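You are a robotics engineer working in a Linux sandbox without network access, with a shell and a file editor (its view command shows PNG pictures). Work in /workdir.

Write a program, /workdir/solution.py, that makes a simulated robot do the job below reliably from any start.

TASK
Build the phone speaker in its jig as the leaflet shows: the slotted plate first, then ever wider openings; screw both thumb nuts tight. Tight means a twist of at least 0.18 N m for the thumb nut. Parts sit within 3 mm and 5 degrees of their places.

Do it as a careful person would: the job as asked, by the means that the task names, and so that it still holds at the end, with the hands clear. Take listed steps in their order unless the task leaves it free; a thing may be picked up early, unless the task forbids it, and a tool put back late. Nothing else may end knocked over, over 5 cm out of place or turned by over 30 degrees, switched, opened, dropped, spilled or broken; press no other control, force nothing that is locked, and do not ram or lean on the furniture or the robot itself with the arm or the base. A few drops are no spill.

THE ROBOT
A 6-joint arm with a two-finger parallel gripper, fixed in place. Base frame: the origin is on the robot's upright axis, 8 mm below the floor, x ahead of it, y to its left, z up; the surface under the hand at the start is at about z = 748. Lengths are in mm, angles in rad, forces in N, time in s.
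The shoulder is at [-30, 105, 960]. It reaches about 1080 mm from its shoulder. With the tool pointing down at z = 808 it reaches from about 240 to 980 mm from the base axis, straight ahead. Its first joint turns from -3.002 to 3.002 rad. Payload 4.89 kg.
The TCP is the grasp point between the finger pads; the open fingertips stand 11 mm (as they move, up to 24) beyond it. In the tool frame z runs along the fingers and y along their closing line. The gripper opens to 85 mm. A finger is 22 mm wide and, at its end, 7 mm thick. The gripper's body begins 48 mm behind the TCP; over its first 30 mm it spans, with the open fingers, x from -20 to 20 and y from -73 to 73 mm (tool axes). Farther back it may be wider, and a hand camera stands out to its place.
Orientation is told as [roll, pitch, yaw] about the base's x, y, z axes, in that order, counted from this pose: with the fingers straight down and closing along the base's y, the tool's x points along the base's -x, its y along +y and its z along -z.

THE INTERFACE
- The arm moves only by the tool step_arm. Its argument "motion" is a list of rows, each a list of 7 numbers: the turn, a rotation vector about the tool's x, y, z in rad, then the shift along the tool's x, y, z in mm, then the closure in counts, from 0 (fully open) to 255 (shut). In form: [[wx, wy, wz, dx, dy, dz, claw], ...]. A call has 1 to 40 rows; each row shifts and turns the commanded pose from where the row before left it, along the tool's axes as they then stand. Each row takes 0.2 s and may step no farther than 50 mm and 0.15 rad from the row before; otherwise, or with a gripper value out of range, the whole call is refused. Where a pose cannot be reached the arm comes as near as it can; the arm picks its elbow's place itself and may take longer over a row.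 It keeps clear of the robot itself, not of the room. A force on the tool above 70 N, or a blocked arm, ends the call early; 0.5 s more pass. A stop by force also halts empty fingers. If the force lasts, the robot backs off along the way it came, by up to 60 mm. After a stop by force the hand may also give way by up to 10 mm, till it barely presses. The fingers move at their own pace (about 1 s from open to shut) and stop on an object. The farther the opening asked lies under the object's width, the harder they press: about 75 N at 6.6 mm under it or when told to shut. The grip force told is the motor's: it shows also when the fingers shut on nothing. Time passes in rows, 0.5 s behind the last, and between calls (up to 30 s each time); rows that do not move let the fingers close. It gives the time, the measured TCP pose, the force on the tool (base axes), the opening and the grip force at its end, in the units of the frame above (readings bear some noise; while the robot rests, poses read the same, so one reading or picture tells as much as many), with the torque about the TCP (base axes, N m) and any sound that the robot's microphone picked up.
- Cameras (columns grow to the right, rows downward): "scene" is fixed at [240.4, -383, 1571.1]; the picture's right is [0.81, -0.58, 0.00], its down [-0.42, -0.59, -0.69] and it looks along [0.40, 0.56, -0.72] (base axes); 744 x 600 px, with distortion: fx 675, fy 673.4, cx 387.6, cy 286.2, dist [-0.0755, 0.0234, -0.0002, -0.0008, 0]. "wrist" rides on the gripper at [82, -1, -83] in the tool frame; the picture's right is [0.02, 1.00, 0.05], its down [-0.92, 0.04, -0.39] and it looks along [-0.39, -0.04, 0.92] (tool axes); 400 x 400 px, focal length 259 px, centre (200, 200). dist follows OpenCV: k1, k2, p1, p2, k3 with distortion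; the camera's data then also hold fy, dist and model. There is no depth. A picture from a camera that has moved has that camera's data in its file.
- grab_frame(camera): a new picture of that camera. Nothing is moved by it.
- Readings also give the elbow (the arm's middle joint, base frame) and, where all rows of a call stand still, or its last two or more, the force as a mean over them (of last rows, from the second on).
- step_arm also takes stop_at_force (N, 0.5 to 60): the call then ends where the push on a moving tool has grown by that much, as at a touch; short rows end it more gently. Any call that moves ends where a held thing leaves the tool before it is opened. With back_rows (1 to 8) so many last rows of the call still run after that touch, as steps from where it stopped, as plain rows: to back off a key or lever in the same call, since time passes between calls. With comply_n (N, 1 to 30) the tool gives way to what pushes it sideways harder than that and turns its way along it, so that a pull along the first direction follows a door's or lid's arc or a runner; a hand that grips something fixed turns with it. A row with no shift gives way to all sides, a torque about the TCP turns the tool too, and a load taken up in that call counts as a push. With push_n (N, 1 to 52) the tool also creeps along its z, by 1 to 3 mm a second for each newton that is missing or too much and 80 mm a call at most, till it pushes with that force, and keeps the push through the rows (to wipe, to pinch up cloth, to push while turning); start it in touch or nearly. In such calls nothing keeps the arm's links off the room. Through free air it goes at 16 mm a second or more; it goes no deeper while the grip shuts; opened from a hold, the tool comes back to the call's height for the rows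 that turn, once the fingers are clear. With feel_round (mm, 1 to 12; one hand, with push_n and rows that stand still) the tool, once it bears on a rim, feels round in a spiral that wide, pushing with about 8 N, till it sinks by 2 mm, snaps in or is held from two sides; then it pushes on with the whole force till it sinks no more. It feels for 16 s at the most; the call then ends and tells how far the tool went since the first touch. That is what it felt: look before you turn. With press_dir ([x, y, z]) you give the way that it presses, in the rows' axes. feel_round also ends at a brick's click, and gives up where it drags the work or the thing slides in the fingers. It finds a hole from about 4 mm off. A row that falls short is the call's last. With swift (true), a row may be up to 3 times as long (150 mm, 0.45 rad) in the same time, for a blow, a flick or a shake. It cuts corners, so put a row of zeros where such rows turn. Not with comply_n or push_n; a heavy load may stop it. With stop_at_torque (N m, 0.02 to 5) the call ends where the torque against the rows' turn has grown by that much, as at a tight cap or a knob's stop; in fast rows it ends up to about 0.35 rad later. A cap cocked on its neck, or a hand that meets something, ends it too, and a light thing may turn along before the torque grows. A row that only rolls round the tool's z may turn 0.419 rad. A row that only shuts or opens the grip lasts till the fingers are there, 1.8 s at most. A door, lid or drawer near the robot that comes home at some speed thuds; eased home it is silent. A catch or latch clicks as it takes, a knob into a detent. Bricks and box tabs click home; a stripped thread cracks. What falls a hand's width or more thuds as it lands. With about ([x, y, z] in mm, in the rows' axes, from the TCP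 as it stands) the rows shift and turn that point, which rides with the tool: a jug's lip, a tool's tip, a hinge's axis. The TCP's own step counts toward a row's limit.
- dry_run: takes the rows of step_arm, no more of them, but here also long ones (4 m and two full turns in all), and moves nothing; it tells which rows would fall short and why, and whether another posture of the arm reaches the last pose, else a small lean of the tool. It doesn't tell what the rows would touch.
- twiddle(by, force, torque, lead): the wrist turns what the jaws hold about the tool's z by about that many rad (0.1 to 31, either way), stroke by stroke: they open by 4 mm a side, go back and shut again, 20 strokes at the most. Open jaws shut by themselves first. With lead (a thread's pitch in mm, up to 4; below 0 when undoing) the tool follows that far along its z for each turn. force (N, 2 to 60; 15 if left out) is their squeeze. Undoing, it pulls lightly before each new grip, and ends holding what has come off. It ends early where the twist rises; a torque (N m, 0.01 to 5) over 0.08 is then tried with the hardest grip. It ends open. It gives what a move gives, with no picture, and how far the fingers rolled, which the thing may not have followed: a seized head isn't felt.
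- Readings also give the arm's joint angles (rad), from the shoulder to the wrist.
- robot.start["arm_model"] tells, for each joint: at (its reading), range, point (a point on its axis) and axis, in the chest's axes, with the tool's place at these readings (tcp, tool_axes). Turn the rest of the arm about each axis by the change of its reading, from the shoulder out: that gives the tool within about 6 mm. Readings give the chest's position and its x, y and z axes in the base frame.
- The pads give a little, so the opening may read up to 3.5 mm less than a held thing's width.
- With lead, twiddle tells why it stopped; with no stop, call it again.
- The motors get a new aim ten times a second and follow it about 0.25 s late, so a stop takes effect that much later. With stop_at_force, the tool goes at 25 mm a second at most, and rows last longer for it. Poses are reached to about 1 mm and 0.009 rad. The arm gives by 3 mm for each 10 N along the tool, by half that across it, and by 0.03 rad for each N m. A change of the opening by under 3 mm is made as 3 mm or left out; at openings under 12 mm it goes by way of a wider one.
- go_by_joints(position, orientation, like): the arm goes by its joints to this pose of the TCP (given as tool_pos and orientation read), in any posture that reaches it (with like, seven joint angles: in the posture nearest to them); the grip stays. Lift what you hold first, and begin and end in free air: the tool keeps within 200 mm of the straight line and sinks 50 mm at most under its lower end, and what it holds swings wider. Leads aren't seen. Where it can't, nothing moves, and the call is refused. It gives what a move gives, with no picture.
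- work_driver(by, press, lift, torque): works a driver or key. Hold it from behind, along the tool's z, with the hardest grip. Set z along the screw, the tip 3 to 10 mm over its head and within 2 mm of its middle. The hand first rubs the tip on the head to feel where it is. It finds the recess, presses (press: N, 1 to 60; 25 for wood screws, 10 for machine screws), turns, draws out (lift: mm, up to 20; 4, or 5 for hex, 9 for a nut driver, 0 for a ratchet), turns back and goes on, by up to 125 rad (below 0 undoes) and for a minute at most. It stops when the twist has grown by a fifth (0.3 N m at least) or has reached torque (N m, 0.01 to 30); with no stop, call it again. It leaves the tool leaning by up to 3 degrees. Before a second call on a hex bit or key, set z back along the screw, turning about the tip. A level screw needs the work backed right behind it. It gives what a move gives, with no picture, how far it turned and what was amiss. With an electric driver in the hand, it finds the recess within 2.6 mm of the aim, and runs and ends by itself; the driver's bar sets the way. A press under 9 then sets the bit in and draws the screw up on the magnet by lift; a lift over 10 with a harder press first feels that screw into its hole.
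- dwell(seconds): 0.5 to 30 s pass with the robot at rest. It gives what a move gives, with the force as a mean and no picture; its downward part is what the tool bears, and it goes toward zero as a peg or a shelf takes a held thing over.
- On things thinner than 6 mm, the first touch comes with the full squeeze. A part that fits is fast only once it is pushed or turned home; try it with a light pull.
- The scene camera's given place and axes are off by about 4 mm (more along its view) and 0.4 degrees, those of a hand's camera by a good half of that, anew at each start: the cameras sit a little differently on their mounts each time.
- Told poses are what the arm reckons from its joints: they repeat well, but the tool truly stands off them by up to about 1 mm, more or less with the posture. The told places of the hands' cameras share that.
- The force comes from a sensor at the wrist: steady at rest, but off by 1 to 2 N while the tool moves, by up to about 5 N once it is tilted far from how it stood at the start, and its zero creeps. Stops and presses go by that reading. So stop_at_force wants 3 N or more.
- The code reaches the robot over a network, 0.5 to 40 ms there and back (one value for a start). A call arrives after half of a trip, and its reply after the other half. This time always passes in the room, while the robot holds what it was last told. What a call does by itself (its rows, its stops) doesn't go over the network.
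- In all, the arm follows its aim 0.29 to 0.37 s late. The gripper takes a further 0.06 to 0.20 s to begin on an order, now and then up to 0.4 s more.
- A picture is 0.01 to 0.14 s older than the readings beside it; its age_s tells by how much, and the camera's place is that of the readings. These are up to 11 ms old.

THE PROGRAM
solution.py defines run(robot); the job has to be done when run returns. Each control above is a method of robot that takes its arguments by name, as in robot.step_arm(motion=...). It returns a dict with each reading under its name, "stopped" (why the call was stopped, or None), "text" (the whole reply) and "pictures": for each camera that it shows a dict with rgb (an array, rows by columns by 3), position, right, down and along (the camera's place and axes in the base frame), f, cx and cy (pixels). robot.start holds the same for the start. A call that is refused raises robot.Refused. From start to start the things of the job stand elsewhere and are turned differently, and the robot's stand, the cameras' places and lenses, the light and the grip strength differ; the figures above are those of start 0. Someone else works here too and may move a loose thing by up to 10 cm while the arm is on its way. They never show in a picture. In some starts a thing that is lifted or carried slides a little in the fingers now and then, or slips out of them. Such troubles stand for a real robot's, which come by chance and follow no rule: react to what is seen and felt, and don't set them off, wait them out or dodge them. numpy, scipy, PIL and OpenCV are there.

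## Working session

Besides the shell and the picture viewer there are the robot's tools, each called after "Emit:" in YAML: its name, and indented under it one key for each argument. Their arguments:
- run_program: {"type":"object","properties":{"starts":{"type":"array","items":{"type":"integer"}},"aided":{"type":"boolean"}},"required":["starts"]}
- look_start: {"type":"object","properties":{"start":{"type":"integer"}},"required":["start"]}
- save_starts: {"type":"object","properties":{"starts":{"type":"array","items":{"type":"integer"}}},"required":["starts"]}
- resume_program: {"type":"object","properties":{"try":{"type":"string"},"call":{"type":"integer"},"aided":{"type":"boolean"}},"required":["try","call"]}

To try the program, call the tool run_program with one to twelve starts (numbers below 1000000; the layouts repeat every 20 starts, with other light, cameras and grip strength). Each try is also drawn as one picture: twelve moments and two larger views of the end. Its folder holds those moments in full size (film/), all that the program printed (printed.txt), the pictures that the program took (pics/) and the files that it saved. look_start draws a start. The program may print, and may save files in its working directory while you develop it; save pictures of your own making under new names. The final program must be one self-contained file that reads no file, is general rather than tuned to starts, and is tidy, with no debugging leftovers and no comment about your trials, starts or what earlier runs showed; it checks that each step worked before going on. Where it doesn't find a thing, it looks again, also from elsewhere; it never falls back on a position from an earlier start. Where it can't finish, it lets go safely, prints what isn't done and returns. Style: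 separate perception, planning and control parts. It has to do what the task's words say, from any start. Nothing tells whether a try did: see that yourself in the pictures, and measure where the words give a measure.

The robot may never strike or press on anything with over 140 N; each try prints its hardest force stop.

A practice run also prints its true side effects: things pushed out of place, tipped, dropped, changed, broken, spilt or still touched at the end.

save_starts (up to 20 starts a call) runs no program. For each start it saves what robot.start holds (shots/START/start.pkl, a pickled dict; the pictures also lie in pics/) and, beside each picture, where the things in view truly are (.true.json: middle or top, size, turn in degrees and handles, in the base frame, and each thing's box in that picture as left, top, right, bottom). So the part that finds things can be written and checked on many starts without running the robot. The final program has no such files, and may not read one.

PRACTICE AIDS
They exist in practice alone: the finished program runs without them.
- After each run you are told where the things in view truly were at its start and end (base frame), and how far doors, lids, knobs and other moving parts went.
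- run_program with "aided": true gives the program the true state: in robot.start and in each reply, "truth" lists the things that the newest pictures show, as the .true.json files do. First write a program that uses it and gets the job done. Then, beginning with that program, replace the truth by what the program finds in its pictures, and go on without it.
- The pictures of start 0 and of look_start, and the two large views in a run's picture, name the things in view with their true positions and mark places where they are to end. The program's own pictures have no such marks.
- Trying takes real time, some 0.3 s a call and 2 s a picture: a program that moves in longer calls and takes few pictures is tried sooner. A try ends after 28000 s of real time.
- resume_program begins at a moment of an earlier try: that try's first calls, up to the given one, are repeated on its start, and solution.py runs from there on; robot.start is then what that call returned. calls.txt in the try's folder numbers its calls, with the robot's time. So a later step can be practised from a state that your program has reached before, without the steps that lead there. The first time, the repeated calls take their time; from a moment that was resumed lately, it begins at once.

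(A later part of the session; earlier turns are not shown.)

Emit:
run_program:
  starts: [0,1,3,4,5,13,15,18]
  aided: true

```text
start 0: the program ran to its end; ended at 52 s after 38 calls; force stops 0; side effects: none; picture: runs/004_start0/film.png
truly, at the start (base frame, mm): phone slot plate middle [744.0, 349.0, 780.0], turned -74.0 degrees; horn plate middle [846.0, -62.0, 777.0], turned -68.0 degrees; horn plate middle [554.0, 290.0, 776.0], turned 139.0 degrees; horn plate middle [637.0, -73.0, 778.0], turned -56.0 degrees; horn plate middle [740.0, -66.0, 778.0], turned -76.0 degrees; horn plate middle [655.0, 343.0, 778.0], turned -73.0 degrees; horn plate middle [812.0, 161.0, 778.0], turned -88.0 degrees; horn plate middle [712.0, 142.0, 778.0], turned -77.0 degrees; thumb nut middle [591.0, 446.0, 774.0], turned 56.0 degrees; thumb nut middle [714.0, -204.0, 774.0], turned 5.0 degrees
truly, at the end (base frame, mm): phone slot plate middle [744.0, 349.0, 780.0], turned -74.0 degrees; horn plate middle [846.0, -62.0, 777.0], turned -68.0 degrees; horn plate middle [554.0, 290.0, 776.0], turned 139.0 degrees; horn plate middle [637.0, -73.0, 778.0], turned -56.0 degrees; horn plate middle [740.0, -66.0, 778.0], turned -76.0 degrees; horn plate middle [655.0, 343.0, 778.0], turned -73.0 degrees; horn plate middle [812.0, 161.0, 778.0], turned -88.0 degrees; horn plate middle [712.0, 142.0, 778.0], turned -77.0 degrees; thumb nut middle [591.0, 446.0, 774.0], turned 56.0 degrees; thumb nut middle [714.0, -204.0, 774.0], turned 5.0 degrees; grey project board middle [700.0, 140.0, 762.0], turned -77.0 degrees; speaker back middle [614.0, 120.0, 813.0], turned -77.0 degrees; speaker leaflet middle [955.0, 166.0, 881.0], turned -79.0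 degrees
move [ 771.368  166.284 1086.506] err [0.332 0.616 0.294] [0.002 0.004 0.001] None [-0.6, 0.6, -0.8] 3.2
move [721.543 386.052 982.195] err [ 0.957 -0.852 -0.195] [-0.001 -0.005  0.003] None [-0.8, 0.1, 0.2] 6.2
move [771.032 171.69  982.195] err [-1.032  1.51  -0.495] [-0.     0.    -0.004] None [-0.5, -0.3, 0.8] 8.9
move [820.521 -42.671 982.195] err [ 0.279 -0.729 -0.295] [ 0.004  0.001 -0.004] None [-0.7, 0.6, 0.9] 10.8
move [614. 120. 917.] err [-1.3 -1.5 -0.8] [-0.007  0.     0.005] None [0.9, 0.1, 0.6] 13.0
move [614. 120. 917.] err [0.3 0.7 0.9] [-0.003  0.002  0.004] None [-0.9, 0.2, 0.7] 16.1
move [614. 120. 917.] err [ 0.1 -0.1 -0.7] [ 0.004  0.003 -0.007] None [-0.1, -0.2, 1.2] 19.2
move [614. 120. 917.] err [ 0.1 -0.2  0.6] [ 0.003 -0.002  0.005] None [0.0, 0.1, 0.4] 22.2
move [614. 120. 892.] err [ 0.   0.1 -0.3] [ 0.001 -0.003 -0.005] None [-0.4, -0.1, 1.1] 23.1
move [721.181 144.745 917.   ] err [-0.481 -0.645  0.   ] [-0.004  0.003  0.003] None [-1.6, -0.1, 1.1] 26.2
move [545.794 104.253 897.   ] err [ 0.506 -0.153 -0.1  ] [ 0.001 -0.004  0.001] None [1.1, 0.5, 1.4] 28.8
move [614. 120. 917.] err [ 0.  -0.2 -0.3] [-0.003  0.     0.   ] None [-1.0, 0.0, 0.7] 30.0
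move [744. 349. 910.] err [0.6 0.6 0.4] [0.003 0.001 0.002] None [-0.9, -0.4, 1.0] 33.1
move [744. 349. 850.] err [ 0.1 -0.7  0.1] [ 0.003 -0.001 -0.002] None [-0.3, -0.2, 0.8] 35.0
move [744. 349. 910.] err [-0.3  0.9  0. ] [-0.003  0.003 -0.002] None [-1.0, 0.6, 1.1] 36.0
move [846. -62. 907.] err [-0.2  0.6  0.5] [ 0.001 -0.002  0.001] None [-0.1, -0.7, 0.3] 39.7
move [846. -62. 847.] err [ 0.5 -1.1  0.7] [ 0.001 -0.002  0.001] None [-0.2, 0.2, 1.8] 41.6
move [846. -62. 907.] err [0.  0.4 0. ] [ 0.001 -0.002  0.001] None [-0.5, 0.2, 0.2] 42.7
move [554. 290. 906.] err [ 0.3  0.7 -0.4] [-0.005  0.    -0.002] None [-0.2, 0.2, 0.5] 45.9
move [554. 290. 846.] err [0.8 0.8 0. ] [-0.     0.007 -0.002] None [-0.5, -0.2, 1.6] 46.9
move [554. 290. 906.] err [-0.8 -0.6  0.2] [ 0.002 -0.005 -0.002] None [-0.4, -0.4, 1.3] 48.0
move [712. 142. 908.] err [ 1.  -0.1 -0.5] [0.004 0.001 0.   ] None [-0.5, -0.9, 0.2] 49.8
move [712. 142. 848.] err [-0.2  0.3 -0.4] [-0.006  0.002  0.002] None [-0.9, 0.2, 0.6] 50.9
move [712. 142. 908.] err [-0.2 -0.2  0.1] [ 0.003 -0.002  0.001] None [-0.3, 0.1, 1.3] 52.0

start 1: the program ran to its end; ended at 36 s after 30 calls; force stops 0; side effects: none; picture: runs/004_start1/film.png
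truly, at the start (base frame, mm): phone slot plate middle [583.0, 377.0, 781.0], turned 84.0 degrees; horn plate middle [751.0, 12.0, 780.0], turned 82.0 degrees; horn plate middle [505.0, 378.0, 780.0], turned -88.0 degrees; horn plate middle [731.0, 192.0, 780.0], turned -79.0 degrees; horn plate middle [541.0, -21.0, 780.0], turned 119.0 degrees; horn plate middle [701.0, 392.0, 780.0], turned 103.0 degrees; horn plate middle [624.0, 192.0, 780.0], turned -92.0 degrees; horn plate middle [662.0, -18.0, 780.0], turned 82.0 degrees; thumb nut middle [519.0, 492.0, 776.0], turned 83.0 degrees; thumb nut middle [616.0, -116.0, 776.0], turned 49.0 degrees; speaker back middle [531.0, 171.0, 815.0], turned -83.0 degrees; grey project board middle [618.0, 182.0, 763.0], turned -83.0 degrees; speaker leaflet middle [874.0, 248.0, 882.0], turned -84.0 degrees
truly, at the end (base frame, mm): phone slot plate middle [583.0, 377.0, 781.0], turned 84.0 degrees; horn plate middle [751.0, 12.0, 780.0], turned 82.0 degrees; horn plate middle [505.0, 378.0, 780.0], turned -88.0 degrees; horn plate middle [731.0, 192.0, 780.0], turned -79.0 degrees; horn plate middle [541.0, -21.0, 780.0], turned 119.0 degrees; horn plate middle [701.0, 392.0, 780.0], turned 103.0 degrees; horn plate middle [624.0, 192.0, 780.0], turned -92.0 degrees; horn plate middle [662.0, -18.0, 780.0], turned 82.0 degrees; thumb nut middle [519.0, 492.0, 776.0], turned 83.0 degrees; thumb nut middle [616.0, -116.0, 776.0], turned 49.0 degrees; grey project board middle [618.0, 182.0, 763.0], turned -83.0 degrees; speaker back middle [531.0, 171.0, 815.0], turned -83.0 degrees; speaker leaflet middle [874.0, 248.0, 882.0], turned -84.0 degrees
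move [ 670.16   230.085 1088.403] err [-0.46   0.115 -0.503] [0.001 0.003 0.001] None [-0.2, -0.2, 0.8] 1.9
move [648.732 431.377 985.007] err [ 1.268 -0.277  0.593] [-0.004 -0.001  0.   ] None [0.0, 0.0, 1.0] 4.0
move [675.543 213.017 985.007] err [-0.843 -0.317 -0.807] [ 0.002 -0.002 -0.   ] None [-0.3, 0.5, 0.4] 5.9
move [702.355  -5.343 985.007] err [-0.255 -0.457 -0.007] [ 0.002  0.    -0.   ] None [-0.2, 0.6, 0.4] 7.8
move [531. 171. 919.] err [-0.2  0.2 -0.3] [-0.003  0.002 -0.001] None [0.1, -0.6, -0.1] 9.9
move [531. 171. 919.] err [0.6 0.6 0.1] [0.002 0.002 0.002] None [0.4, -0.5, 0.5] 13.0
move [531. 171. 919.] err [-0.5  0.2 -0.3] [ 0.001 -0.001 -0.   ] None [0.4, -0.2, -0.2] 16.1
move [531. 171. 919.] err [-0.5  0.2 -0.4] [ 0.002 -0.002 -0.002] None [0.0, 0.5, 0.4] 19.2
move [531. 171. 894.] err [ 0.  -0.8  0.6] [ 0.002 -0.002 -0.004] None [0.0, -0.1, -0.1] 20.1
move [640.18  184.406 919.   ] err [-0.38   0.594 -0.5  ] [-0.005 -0.001  0.001] None [-1.2, 0.7, 1.2] 23.3
move [461.522 162.469 899.   ] err [ 0.278 -0.169  0.2  ] [ 0.002 -0.002  0.   ] None [0.5, -1.5, -0.9] 25.0
move [531. 171. 919.] err [-0.1 -0.1 -0.6] [-0.003  0.007 -0.   ] None [0.3, -0.2, -0.4] 26.3
move [583. 377. 911.] err [-0.5  0.9  0.2] [-0.005 -0.001 -0.   ] None [0.6, -0.7, -0.3] 29.0
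move [583. 377. 851.] err [0.4 0.3 0.2] [ 0.004  0.002 -0.001] None [0.4, -0.2, 0.7] 30.1
move [583. 377. 911.] err [-0.6 -0.3 -0.1] [-0.002 -0.005  0.007] None [0.5, -0.3, -0.2] 31.2
move [662. -18. 910.] err [-0.9 -0.7 -1.3] [ 0.003  0.002 -0.001] None [0.8, 0.1, -0.2] 34.3
move [662. -18. 850.] err [-0.2 -0.2  0. ] [ 0.004  0.004 -0.001] None [0.3, 0.4, 0.1] 35.4
move [662. -18. 910.] err [-0.2  0.6  0.4] [-0.004 -0.002 -0.002] None [0.7, 0.0, -0.6] 36.5

start 3: the program ran to its end; ended at 40 s after 34 calls; force stops 0; side effects: none; picture: runs/004_start3/film.png
truly, at the start (base frame, mm): phone slot plate middle [643.0, 81.0, 761.0], turned -97.0 degrees; horn plate middle [697.0, -316.0, 760.0], turned 64.0 degrees; horn plate middle [561.0, 101.0, 760.0], turned -100.0 degrees; horn plate middle [485.0, -275.0, 758.0], turned -124.0 degrees; horn plate middle [703.0, -94.0, 760.0], turned -106.0 degrees; horn plate middle [733.0, 69.0, 760.0], turned -97.0 degrees; horn plate middle [602.0, -291.0, 760.0], turned 79.0 degrees; horn plate middle [625.0, -111.0, 760.0], turned -97.0 degrees; thumb nut middle [603.0, 211.0, 756.0], turned -114.0 degrees
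truly, at the end (base frame, mm): phone slot plate middle [643.0, 81.0, 761.0], turned -97.0 degrees; horn plate middle [697.0, -316.0, 760.0], turned 64.0 degrees; horn plate middle [561.0, 101.0, 760.0], turned -100.0 degrees; horn plate middle [485.0, -275.0, 758.0], turned -124.0 degrees; horn plate middle [703.0, -94.0, 760.0], turned -106.0 degrees; horn plate middle [733.0, 69.0, 760.0], turned -97.0 degrees; horn plate middle [602.0, -291.0, 760.0], turned 79.0 degrees; horn plate middle [625.0, -111.0, 760.0], turned -97.0 degrees; thumb nut middle [603.0, 211.0, 756.0], turned -114.0 degrees; thumb nut middle [550.0, -422.0, 756.0], turned -92.0 degrees; grey project board middle [614.0, -110.0, 744.0], turned -97.0 degrees; speaker back middle [530.0, -99.0, 794.0], turned -97.0 degrees; speaker leaflet middle [865.0, -149.0, 864.0], turned -97.0 degrees
move [ 662.758  -89.318 1066.954] err [ 0.442 -0.482 -0.154] [-0.002  0.     0.   ] None [-0.1, 0.8, -0.8] 3.0
move [694.599 119.215 964.453] err [-0.299  1.885  0.247] [-0.002 -0.001  0.003] None [0.2, 0.3, 0.5] 4.8
move [667.788 -99.146 964.453] err [-0.588 -1.654 -0.453] [ 0.005 -0.004  0.002] None [-0.2, 0.1, 0.1] 6.6
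move [ 640.977 -317.506  964.453] err [-1.577  0.406  0.947] [-0.003  0.004 -0.006] None [-0.3, -0.1, -0.1] 8.6
move [530. -99. 899.] err [0.2 0.4 0.1] [ 0.002 -0.    -0.001] None [-0.3, 1.1, 0.5] 10.6
move [530. -99. 899.] err [0.5 0.1 0.1] [-0.    -0.003  0.002] None [-0.8, 0.1, -0.4] 13.6
move [530. -99. 899.] err [0.5 0.2 0.2] [ 0.003 -0.    -0.004] None [-1.6, 0.2, 0.6] 16.6
move [530. -99. 899.] err [0.6 0.1 0.2] [-0.002  0.     0.001] None [-0.6, 0.5, -0.3] 19.6
move [530. -99. 874.] err [-0.3 -0.2  0. ] [-0.002  0.002  0.003] None [0.5, 0.2, -0.3] 20.4
move [ 639.18  -112.406  899.   ] err [-0.08   0.106 -0.9  ] [-0.001  0.006 -0.003] None [0.0, -0.1, -0.2] 23.5
move [460.522 -90.469 879.   ] err [ 0.078 -0.031  0.   ] [-0.    -0.003 -0.002] None [-0.7, 0.4, -0.8] 25.2
move [530. -99. 899.] err [-0.4  0.5 -0.7] [0.    0.002 0.004] None [-0.6, -0.1, -0.1] 26.4
move [643.  81. 891.] err [ 0.2 -0.4  0.5] [0.002 0.002 0.003] None [-0.9, -0.1, -0.2] 29.4
move [643.  81. 831.] err [ 0.8 -0.8  0.8] [ 0.004 -0.008 -0.008] None [-0.6, -0.4, -0.2] 30.5
move [643.  81. 891.] err [-0.1  0.4 -0.1] [-0.005 -0.001  0.001] None [0.1, 0.1, -0.6] 31.5
move [ 485. -275.  888.] err [ 0.4 -0.7 -0.6] [ 0.002 -0.002 -0.   ] None [-0.1, -0.1, 0.0] 34.1
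move [ 485. -275.  828.] err [-0.7  0.6  0.2] [ 0.001  0.002 -0.   ] None [0.1, -0.1, 0.6] 35.1
move [ 485. -275.  888.] err [ 0.7 -0.5  0.5] [-0.001 -0.002 -0.   ] None [-0.2, 1.3, -0.3] 36.1
move [ 625. -111.  890.] err [-0.2  1.4 -1.3] [-0.005  0.004  0.   ] None [-0.2, 0.0, -0.5] 38.1
move [ 625. -111.  830.] err [-0.4 -0.3 -0.6] [ 0.005  0.003 -0.002] None [-0.4, 0.4, 0.7] 39.1
move [ 625. -111.  890.] err [-0.4 -0.1  0.7] [-0.005  0.001  0.009] None [-0.4, -0.1, -0.7] 40.1

start 4: the program ran to its end; ended at 41 s after 34 calls; force stops 0; side effects: none; picture: runs/004_start4/film.png
truly, at the start (base frame, mm): phone slot plate middle [499.0, 763.0, 768.0], turned -31.0 degrees; horn plate middle [753.0, 449.0, 766.0], turned 116.0 degrees; horn plate middle [656.0, 378.0, 766.0], turned -45.0 degrees; horn plate middle [376.0, 635.0, 766.0], turned -42.0 degrees; horn plate middle [611.0, 316.0, 766.0], turned 136.0 degrees; horn plate middle [618.0, 583.0, 766.0], turned 126.0 degrees; horn plate middle [446.0, 686.0, 766.0], turned 144.0 degrees; horn plate middle [555.0, 542.0, 766.0], turned -53.0 degrees; thumb nut middle [313.0, 751.0, 762.0], turned -175.0 degrees; thumb nut middle [698.0, 239.0, 762.0], turned -56.0 degrees; speaker back middle [475.0, 482.0, 802.0], turned -53.0 degrees; grey project board middle [546.0, 535.0, 749.0], turned -53.0 degrees
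truly, at the end (base frame, mm): phone slot plate middle [499.0, 763.0, 768.0], turned -31.0 degrees; horn plate middle [753.0, 449.0, 766.0], turned 116.0 degrees; horn plate middle [656.0, 378.0, 766.0], turned -45.0 degrees; horn plate middle [376.0, 635.0, 766.0], turned -42.0 degrees; horn plate middle [611.0, 316.0, 766.0], turned 136.0 degrees; horn plate middle [618.0, 583.0, 766.0], turned 126.0 degrees; horn plate middle [446.0, 686.0, 766.0], turned 144.0 degrees; horn plate middle [555.0, 542.0, 766.0], turned -53.0 degrees; thumb nut middle [313.0, 751.0, 762.0], turned -175.0 degrees; thumb nut middle [698.0, 239.0, 762.0], turned -56.0 degrees; grey project board middle [546.0, 535.0, 749.0], turned -53.0 degrees; speaker back middle [475.0, 482.0, 802.0], turned -53.0 degrees; speaker leaflet middle [740.0, 711.0, 868.0], turned -53.0 degrees
move [ 598.026  553.445 1072.056] err [-0.826  0.555 -0.256] [-0.002 -0.001  0.004] None [-0.1, -0.2, -0.7] 2.7
move [461.611 730.047 969.036] err [0.989 0.553 0.664] [ 0.002 -0.002 -0.007] None [0.4, 0.1, -0.3] 4.9
move [594.011 554.347 969.036] err [ 0.789 -0.047 -0.236] [0.004 0.001 0.003] None [0.3, 0.4, -0.5] 6.9
move [726.41  378.647 969.036] err [-0.01  -0.447  0.464] [0.003 0.002 0.003] None [0.4, 0.3, -0.8] 8.7
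move [475. 482. 905.] err [-0.6  1.1 -1. ] [-0.011 -0.005  0.   ] None [0.3, 0.2, 0.0] 10.8
move [475. 482. 905.] err [0.8 0.  0.1] [ 0.     0.    -0.005] None [-0.4, 0.2, -0.4] 13.8
move [475. 482. 905.] err [-0.2  0.5  0.2] [0.003 0.004 0.   ] None [-0.2, 0.1, -0.5] 16.8
move [475. 482. 905.] err [0.4 0.2 0.2] [0.002 0.001 0.001] None [-0.5, 0.2, -0.7] 19.8
move [475. 482. 880.] err [-0.8 -0.2  0.2] [ 0.     0.003 -0.002] None [0.3, 0.2, -0.1] 20.7
move [562.85 548.2  905.  ] err [-0.05  0.5   0.1 ] [ 0.    -0.004  0.001] None [-0.2, -0.2, -0.9] 23.7
move [419.096 439.873 885.   ] err [ 0.304 -0.673  0.1  ] [ 0.006 -0.009  0.001] None [0.2, 0.7, -0.2] 25.3
move [475. 482. 905.] err [ 0.   0.2 -0.3] [-0.007  0.01   0.   ] None [0.2, 0.5, -0.8] 26.6
move [499. 763. 898.] err [-0.1 -0.2  0.5] [ 0.004 -0.006 -0.001] None [-0.2, 0.1, -0.4] 30.0
move [499. 763. 838.] err [ 0.2  0.2 -0.2] [ 0.     0.006 -0.001] None [-0.1, 0.0, -0.2] 31.0
move [499. 763. 898.] err [-0.7 -0.4 -0.2] [-0.004 -0.002  0.   ] None [-0.2, 0.1, -0.7] 32.1
move [446. 686. 896.] err [ 0.  -0.1 -0.2] [ 0.004 -0.006  0.002] None [0.4, 0.2, 0.2] 33.3
move [446. 686. 836.] err [0.  0.3 0.2] [-0.001  0.007  0.004] None [-0.3, 0.2, -0.1] 34.3
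move [446. 686. 896.] err [-0.6 -0.2 -0.1] [-0.001 -0.002 -0.003] None [-0.1, 0.2, -0.3] 35.3
move [555. 542. 896.] err [-0.2  0.5  0. ] [-0.003  0.004  0.003] None [0.2, 0.1, -0.1] 37.8
move [555. 542. 836.] err [0.9 0.4 0.1] [ 0.004 -0.001 -0.006] None [0.0, 0.6, -0.3] 39.7
move [555. 542. 896.] err [-0.5 -0.4  0. ] [-0.001  0.002  0.003] None [0.0, 0.5, -0.8] 40.7

start 5: the program ran to its end; ended at 40 s after 34 calls; force stops 0; side effects: none; picture: runs/004_start5/film.png
truly, at the start (base frame, mm): phone slot plate middle [763.0, 136.0, 773.0], turned 152.0 degrees; horn plate middle [846.0, 184.0, 772.0], turned 137.0 degrees; horn plate middle [473.0, 416.0, 772.0], turned -56.0 degrees; horn plate middle [735.0, 359.0, 772.0], turned -56.0 degrees; horn plate middle [557.0, 480.0, 772.0], turned -69.0 degrees; horn plate middle [682.0, 66.0, 770.0], turned 144.0 degrees; horn plate middle [636.0, 515.0, 772.0], turned 102.0 degrees; horn plate middle [665.0, 311.0, 772.0], turned -56.0 degrees; thumb nut middle [456.0, 522.0, 768.0], turned -69.0 degrees; thumb nut middle [777.0, 22.0, 768.0], turned 111.0 degrees; speaker back middle [585.0, 256.0, 806.0], turned -56.0 degrees; grey project board middle [655.0, 304.0, 756.0], turned -56.0 degrees
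truly, at the end (base frame, mm): phone slot plate middle [763.0, 136.0, 773.0], turned 152.0 degrees; horn plate middle [846.0, 184.0, 772.0], turned 137.0 degrees; horn plate middle [473.0, 416.0, 772.0], turned -56.0 degrees; horn plate middle [735.0, 359.0, 772.0], turned -56.0 degrees; horn plate middle [557.0, 480.0, 772.0], turned -69.0 degrees; horn plate middle [682.0, 66.0, 770.0], turned 144.0 degrees; horn plate middle [636.0, 515.0, 772.0], turned 102.0 degrees; horn plate middle [665.0, 311.0, 772.0], turned -56.0 degrees; thumb nut middle [456.0, 522.0, 768.0], turned -69.0 degrees; thumb nut middle [777.0, 22.0, 768.0], turned 111.0 degrees; grey project board middle [655.0, 304.0, 756.0], turned -56.0 degrees; speaker back middle [585.0, 256.0, 806.0], turned -56.0 degrees; speaker leaflet middle [889.0, 410.0, 875.0], turned -55.0 degrees
move [ 684.378  336.323 1079.711] err [ 0.422 -0.223 -0.411] [-0.     0.001  0.003] None [0.5, -0.1, 0.1] 2.4
move [564.9   527.129 977.49 ] err [-0.2    0.771  0.31 ] [-0.003 -0.002 -0.001] None [0.6, -0.6, 0.7] 4.5
move [687.923 344.741 977.49 ] err [ 0.677 -0.641 -0.89 ] [ 0.005  0.001 -0.002] None [0.7, -0.4, 0.6] 6.3
move [810.945 162.353 977.49 ] err [-0.945  0.647 -0.49 ] [-0.002  0.003 -0.001] None [0.1, -0.8, 0.4] 8.3
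move [585. 256. 911.] err [ 0.1 -0.5 -0.3] [-0.001 -0.006 -0.   ] None [0.6, -0.1, 0.0] 10.5
move [585. 256. 911.] err [ 0.  -0.5 -0.2] [ 0.001  0.003 -0.002] None [0.1, 0.1, 0.4] 13.5
move [585. 256. 911.] err [ 0.4 -0.4  0.1] [0.001 0.003 0.004] None [0.8, -0.1, 0.3] 16.5
move [585. 256. 911.] err [ 0.4 -0.1  0.2] [-0.004  0.002 -0.001] None [0.2, -0.4, 0.1] 19.6
move [585. 256. 886.] err [ 0.3 -0.2 -0.2] [ 0.007 -0.006 -0.   ] None [0.7, -0.3, 0.6] 20.4
move [676.194 317.511 911.   ] err [-0.694  0.089 -0.8  ] [-0.007 -0.002  0.001] None [-0.2, -1.1, 1.1] 23.4
move [526.967 216.856 891.   ] err [-0.367  0.844  0.9  ] [0.002 0.002 0.   ] None [0.6, 1.4, -0.2] 25.2
move [585. 256. 911.] err [ 1.  -0.4 -0.2] [ 0.001  0.001 -0.001] None [0.6, -0.5, 0.8] 26.6
move [763. 136. 903.] err [-0.1 -0.6 -0.8] [0.005 0.005 0.002] None [-0.2, 0.4, 0.3] 30.2
move [763. 136. 843.] err [-0.4  0.1 -0.4] [-0.004 -0.003  0.   ] None [-0.2, 0.1, 0.5] 31.3
move [763. 136. 903.] err [-0.2  0.5  0.9] [-0.004 -0.003  0.   ] None [0.5, 0.2, -0.3] 32.3
move [682.  66. 900.] err [ 0.1 -0.5 -0.7] [ 0.006 -0.003 -0.005] None [0.2, -0.2, 0.2] 33.6
move [682.  66. 840.] err [0.2 0.7 0.2] [-0.003  0.007  0.004] None [0.7, 0.1, 0.7] 34.6
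move [682.  66. 900.] err [-0.1 -0.3  0.1] [-0.003 -0.003  0.004] None [0.4, 0.3, 0.1] 35.6
move [665. 311. 902.] err [0.8 0.5 1. ] [ 0.006  0.004 -0.   ] None [0.4, 0.2, 0.7] 37.8
move [665. 311. 842.] err [-0.2 -0.5 -0.1] [-0.002  0.003 -0.008] None [0.6, 0.3, 0.6] 38.8
move [665. 311. 902.] err [ 0.2 -0.5  0.6] [-0.    -0.009 -0.   ] None [0.1, 0.1, 0.4] 39.8

start 13: the program ran to its end; ended at 39 s after 30 calls; force stops 0; side effects: none; picture: runs/004_start13/film.png
truly, at the start (base frame, mm): phone slot plate middle [855.0, 161.0, 764.0], turned -87.0 degrees; horn plate middle [800.0, -240.0, 762.0], turned 80.0 degrees; horn plate middle [644.0, 165.0, 762.0], turned 70.0 degrees; horn plate middle [827.0, -40.0, 762.0], turned 70.0 degrees; horn plate middle [734.0, -4.0, 762.0], turned 93.0 degrees; horn plate middle [756.0, 165.0, 762.0], turned 88.0 degrees; horn plate middle [689.0, -233.0, 762.0], turned 66.0 degrees; horn plate middle [592.0, -191.0, 761.0], turned 88.0 degrees; thumb nut middle [736.0, 271.0, 758.0], turned 72.0 degrees; thumb nut middle [607.0, -349.0, 758.0], turned -4.0 degrees; speaker back middle [634.0, -16.0, 797.0], turned -99.0 degrees; grey project board middle [720.0, -30.0, 745.0], turned -99.0 degrees
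truly, at the end (base frame, mm): horn plate middle [800.0, -240.0, 762.0], turned 80.0 degrees; horn plate middle [644.0, 165.0, 762.0], turned 70.0 degrees; horn plate middle [827.0, -40.0, 762.0], turned 70.0 degrees; horn plate middle [734.0, -4.0, 762.0], turned 93.0 degrees; horn plate middle [756.0, 165.0, 762.0], turned 88.0 degrees; horn plate middle [689.0, -233.0, 762.0], turned 66.0 degrees; horn plate middle [592.0, -191.0, 761.0], turned 88.0 degrees; thumb nut middle [607.0, -349.0, 758.0], turned -4.0 degrees; speaker back middle [634.0, -16.0, 797.0], turned -99.0 degrees; grey project board middle [720.0, -30.0, 745.0], turned -99.0 degrees; speaker leaflet middle [988.0, -33.0, 865.0], turned -99.0 degrees
move [ 779.429  -48.437 1070.768] err [-0.329 -0.163 -0.668] [ 0.005 -0.002 -0.001] None [0.3, 0.1, -0.2] 2.4
move [812.591 164.014 967.29 ] err [ 0.309  0.086 -0.39 ] [-0.009  0.001 -0.001] None [-0.1, -0.9, -0.5] 4.5
move [778.176 -53.278 967.29 ] err [ 0.124 -0.322 -0.89 ] [-0.    -0.001 -0.002] None [0.1, 0.7, -0.9] 6.5
move [ 743.76  -270.569  967.29 ] err [ 0.64  -0.231 -0.79 ] [ 0.003 -0.     0.008] None [0.2, 0.6, -0.8] 8.5
move [634. -16. 901.] err [1.4 0.9 0.7] [0.003 0.005 0.   ] None [-0.2, -0.7, -0.4] 10.8
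move [634. -16. 901.] err [ 0.3  0.1 -0.2] [-0.008 -0.004 -0.009] None [-0.3, 0.4, -1.1] 13.8
move [634. -16. 901.] err [ 0.   0.2 -0.4] [0.    0.002 0.002] None [0.4, 0.0, -0.2] 16.9
move [634. -16. 901.] err [ 0.   0.2 -0.3] [0.005 0.003 0.005] None [0.2, -0.4, -0.3] 19.9
move [634. -16. 876.] err [-0.1 -0.1 -0.3] [-0.002 -0.002 -0.004] None [0.1, 0.0, 0.0] 20.8
move [742.646 -33.208 901.   ] err [ 0.254 -0.392 -0.1  ] [0.005 0.    0.004] None [-0.3, 0.2, -1.1] 23.9
move [564.862  -5.05  881.   ] err [ 0.438 -0.65   0.   ] [-0.003  0.002 -0.006] None [0.7, -0.3, -0.1] 26.4
move [634. -16. 901.] err [-0.7  2.   0.4] [ 0.003 -0.006  0.003] None [-0.2, -0.2, 0.0] 28.5
move [855. 161. 894.] err [ 0.1 -0.7 -0.9] [-0.002  0.002 -0.002] None [0.0, -0.8, -0.5] 31.8
move [855. 161. 834.] err [-0.2 -0.7  0.4] [-0.002  0.004 -0.003] None [0.2, 0.2, -0.7] 32.9
move [855. 161. 894.] err [-0.1  0.3 -0.5] [ 0.004 -0.004  0.005] None [0.1, -0.9, -1.0] 33.9
move [ 592. -191.  891.] err [-0.5  0.   0.6] [-0.    -0.002  0.002] None [0.6, 0.1, -0.3] 36.9
move [ 592. -191.  831.] err [-0.4 -0.2 -0.2] [-0.002  0.     0.002] None [0.1, -0.2, -0.1] 37.9
move [ 592. -191.  891.] err [0.5 0.4 0.4] [-0.001 -0.001 -0.007] None [-0.1, -0.2, -0.5] 39.0

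start 15: the program ran to its end; ended at 35 s after 30 calls; force stops 0; side effects: none; picture: runs/004_start15/film.png
truly, at the start (base frame, mm): phone slot plate middle [740.0, -293.0, 769.0], turned -98.0 degrees; horn plate middle [755.0, 77.0, 768.0], turned 96.0 degrees; horn plate middle [667.0, 90.0, 768.0], turned 87.0 degrees; horn plate middle [861.0, -117.0, 768.0], turned -82.0 degrees; horn plate middle [623.0, -309.0, 768.0], turned 67.0 degrees; horn plate middle [880.0, 85.0, 768.0], turned 71.0 degrees; horn plate middle [832.0, -327.0, 768.0], turned -96.0 degrees; horn plate middle [758.0, -115.0, 768.0], turned -97.0 degrees; thumb nut middle [753.0, 232.0, 763.0], turned -161.0 degrees; thumb nut middle [645.0, -418.0, 763.0], turned 98.0 degrees; speaker back middle [658.0, -103.0, 803.0], turned -97.0 degrees; grey project board middle [746.0, -113.0, 751.0], turned -97.0 degrees
truly, at the end (base frame, mm): phone slot plate middle [740.0, -293.0, 769.0], turned -98.0 degrees; horn plate middle [755.0, 77.0, 768.0], turned 96.0 degrees; horn plate middle [667.0, 90.0, 768.0], turned 87.0 degrees; horn plate middle [861.0, -117.0, 768.0], turned -82.0 degrees; horn plate middle [623.0, -309.0, 768.0], turned 67.0 degrees; horn plate middle [880.0, 85.0, 768.0], turned 71.0 degrees; horn plate middle [832.0, -327.0, 768.0], turned -96.0 degrees; horn plate middle [758.0, -115.0, 768.0], turned -97.0 degrees; thumb nut middle [753.0, 232.0, 763.0], turned -161.0 degrees; thumb nut middle [645.0, -418.0, 763.0], turned 98.0 degrees; grey project board middle [746.0, -113.0, 751.0], turned -97.0 degrees; speaker back middle [658.0, -103.0, 803.0], turned -97.0 degrees; speaker leaflet middle [999.0, -134.0, 870.0], turned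 -99.0 degrees
move [ 829.823 -114.923 1078.546] err [0.177 0.123 0.354] [0.    0.001 0.003] None [-0.5, -0.2, -0.7] 2.3
move [850.088 102.556 972.838] err [-0.188  0.044  0.262] [0.    0.002 0.002] None [-0.1, 1.1, -0.6] 4.3
move [ 823.277 -115.804  972.838] err [-0.777 -0.796 -0.338] [ 0.004 -0.002 -0.   ] None [-0.5, 0.0, -0.2] 6.2
move [ 796.466 -334.164  972.838] err [-0.866 -0.236  0.862] [ 0.002 -0.003 -0.   ] None [0.2, 0.0, -0.7] 8.1
move [ 658. -103.  906.] err [ 0.7  0.6 -1.2] [-0.009  0.001 -0.002] None [0.1, -0.2, -0.4] 10.2
move [ 658. -103.  906.] err [ 0.3  0.4 -0.3] [ 0.003  0.005 -0.   ] None [-0.5, 0.5, -0.9] 13.2
move [ 658. -103.  906.] err [ 0.1  0.4 -0.1] [ 0.     0.    -0.002] None [-0.4, 0.2, -0.8] 16.3
move [ 658. -103.  906.] err [0.3 0.4 0. ] [ 0.002 -0.004  0.004] None [0.1, -0.3, 0.2] 19.4
move [ 658. -103.  881.] err [-0.7  0.  -0.1] [ 0.002 -0.002  0.001] None [0.5, 0.5, 0.5] 20.2
move [ 767.18  -116.406  906.   ] err [ 0.12  -0.894 -0.2  ] [ 0.     0.003 -0.009] None [-1.4, 0.2, -1.0] 23.3
move [588.522 -94.469 886.   ] err [ 0.078 -0.331  0.4  ] [-0.007 -0.003  0.   ] None [-0.2, 0.2, -0.3] 25.0
move [ 658. -103.  906.] err [ 0.9 -0.7 -0.2] [0.002 0.003 0.   ] None [0.0, -0.2, -0.3] 26.2
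move [ 740. -293.  899.] err [ 0.4  0.9 -1. ] [0.    0.002 0.005] None [-0.1, 0.0, -0.5] 29.3
move [ 740. -293.  839.] err [-0.2  0.3 -0.1] [-0.002  0.     0.004] None [-0.1, 0.4, 0.1] 30.4
move [ 740. -293.  899.] err [ 0.2 -0.4  0.5] [-0.002  0.    -0.005] None [-0.3, -0.1, -0.6] 31.4
move [ 758. -115.  898.] err [-0.6  0.2  0.6] [ 0.005 -0.004 -0.002] None [-0.8, 0.3, -0.3] 33.1
move [ 758. -115.  838.] err [-0.3 -0.2  0.1] [ 0.005  0.004 -0.002] None [0.2, 0.4, 0.1] 34.2
move [ 758. -115.  898.] err [ 0.3  0.3 -0.3] [-0.005  0.001  0.007] None [-0.7, 0.5, -0.5] 35.2

start 18: the program ran to its end; ended at 42 s after 34 calls; force stops 0; side effects: none; picture: runs/004_start18/film.png
truly, at the start (base frame, mm): phone slot plate middle [639.0, -199.0, 765.0], turned -95.0 degrees; horn plate middle [744.0, -237.0, 766.0], turned 49.0 degrees; horn plate middle [555.0, -590.0, 766.0], turned 56.0 degrees; horn plate middle [690.0, -463.0, 766.0], turned -130.0 degrees; horn plate middle [479.0, -569.0, 766.0], turned 57.0 degrees; horn plate middle [390.0, -516.0, 765.0], turned -141.0 degrees; horn plate middle [804.0, -298.0, 766.0], turned 58.0 degrees; horn plate middle [613.0, -408.0, 766.0], turned -129.0 degrees; thumb nut middle [773.0, -104.0, 761.0], turned 110.0 degrees; thumb nut middle [388.0, -629.0, 761.0], turned 157.0 degrees; speaker back middle [536.0, -346.0, 800.0], turned -129.0 degrees; grey project board middle [604.0, -401.0, 749.0], turned -129.0 degrees
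truly, at the end (base frame, mm): phone slot plate middle [639.0, -199.0, 765.0], turned -95.0 degrees; horn plate middle [744.0, -237.0, 766.0], turned 49.0 degrees; horn plate middle [555.0, -590.0, 766.0], turned 56.0 degrees; horn plate middle [690.0, -463.0, 766.0], turned -130.0 degrees; horn plate middle [479.0, -569.0, 766.0], turned 57.0 degrees; horn plate middle [390.0, -516.0, 765.0], turned -141.0 degrees; horn plate middle [804.0, -298.0, 766.0], turned 58.0 degrees; horn plate middle [613.0, -408.0, 766.0], turned -129.0 degrees; thumb nut middle [773.0, -104.0, 761.0], turned 110.0 degrees; thumb nut middle [388.0, -629.0, 761.0], turned 157.0 degrees; grey project board middle [604.0, -401.0, 749.0], turned -129.0 degrees; speaker back middle [536.0, -346.0, 800.0], turned -129.0 degrees; speaker leaflet middle [780.0, -586.0, 868.0], turned -128.0 degrees
move [ 670.901 -444.744 1077.259] err [-0.201 -0.056 -0.659] [0.    0.002 0.003] None [-0.5, 0.1, -0.5] 2.2
move [ 805.146 -277.882  971.873] err [ 0.854 -1.218  0.427] [-0.001 -0.004 -0.001] None [-0.2, 0.5, -0.2] 4.2
move [ 666.696 -448.854  971.873] err [-0.996  0.954 -0.373] [ 0.001  0.002 -0.001] None [0.1, 0.0, 0.4] 6.0
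move [ 528.245 -619.826  971.873] err [-0.145  0.426  0.427] [ 0.003  0.    -0.004] None [0.1, 0.3, 0.0] 8.0
move [ 536. -346.  904.] err [ 0.   0.  -0.4] [-0.005  0.004 -0.003] None [-0.2, -0.5, -0.4] 10.2
move [ 536. -346.  904.] err [ 0.1 -0.3 -0.4] [ 0.002 -0.003  0.   ] None [-0.2, -0.9, 0.3] 13.2
move [ 536. -346.  904.] err [ 0.2 -0.3 -0.2] [0.003 0.    0.005] None [-0.5, 0.2, -0.3] 16.3
move [ 536. -346.  904.] err [-0.1 -0.4 -0.2] [ 0.001 -0.001 -0.   ] None [-0.1, -0.1, 0.0] 19.3
move [ 536. -346.  879.] err [-0.2 -0.4  0.1] [ 0.002 -0.001 -0.001] None [-0.3, -0.2, -0.3] 20.1
move [ 621.486 -415.225  904.   ] err [ 0.614  0.725 -0.3  ] [-0.004  0.003 -0.002] None [-0.4, 0.4, -0.1] 23.1
move [ 481.6   -301.948  884.   ] err [ 0.2   -1.052  0.1  ] [-0.001 -0.002  0.005] None [0.5, -1.1, 1.1] 25.6
move [ 536. -346.  904.] err [-1.   1.  -0.6] [ 0.005 -0.004  0.002] None [-0.8, 0.0, -0.4] 27.7
move [ 639. -199.  895.] err [ 0.9 -0.2 -0.9] [-0.001  0.005 -0.002] None [-0.1, 0.2, 0.0] 31.5
move [ 639. -199.  835.] err [ 0.3 -0.5  0.1] [-0.001  0.002 -0.004] None [0.0, -0.1, 0.3] 32.5
move [ 639. -199.  895.] err [-0.7  0.3  0.8] [-0.001  0.002 -0.004] None [-0.6, -0.1, -0.6] 33.5
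move [ 390. -516.  895.] err [ 1.3 -2.  -1.3] [ 0.003 -0.01   0.005] None [0.0, 0.0, -0.1] 36.3
move [ 390. -516.  835.] err [ 0.5  0.4 -0.1] [-0.003  0.004 -0.004] None [-0.4, -0.1, 0.1] 37.3
move [ 390. -516.  895.] err [-0.9  0.1  0. ] [ 0.003 -0.     0.005] None [-0.7, -0.4, -0.4] 38.4
move [ 613. -408.  896.] err [ 0.9  0.3 -1.1] [-0.004  0.001 -0.005] None [-0.6, -0.5, -0.2] 40.5
move [ 613. -408.  836.] err [ 0.1 -0.8  0.1] [-0.     0.003  0.004] None [-0.4, -0.1, 0.0] 41.5
move [ 613. -408.  896.] err [-0.8  0.7  0. ] [ 0.004 -0.003  0.004] None [-0.3, -0.3, -0.3] 42.5
```

```bash
cd /workdir; cat > dev/a.py <<'E'
import pickle,cv2,numpy as np,sys
rows=[]
for s,idx in ((0,(0,1,7,12)),(3,(0,3,7,11)),(4,(0,1,8,11)),(18,(0,1,9,10))):
    S=pickle.load(open(f'runs/004_start{s}/shots.pkl','rb'))
    rows.append(np.hstack([S[i][1]['rgb'][:,:,::-1] for i in idx]))
cv2.imwrite('dev/a.png',np.vstack(rows))
E
python3 dev/a.py
```

```text
(no output)
```

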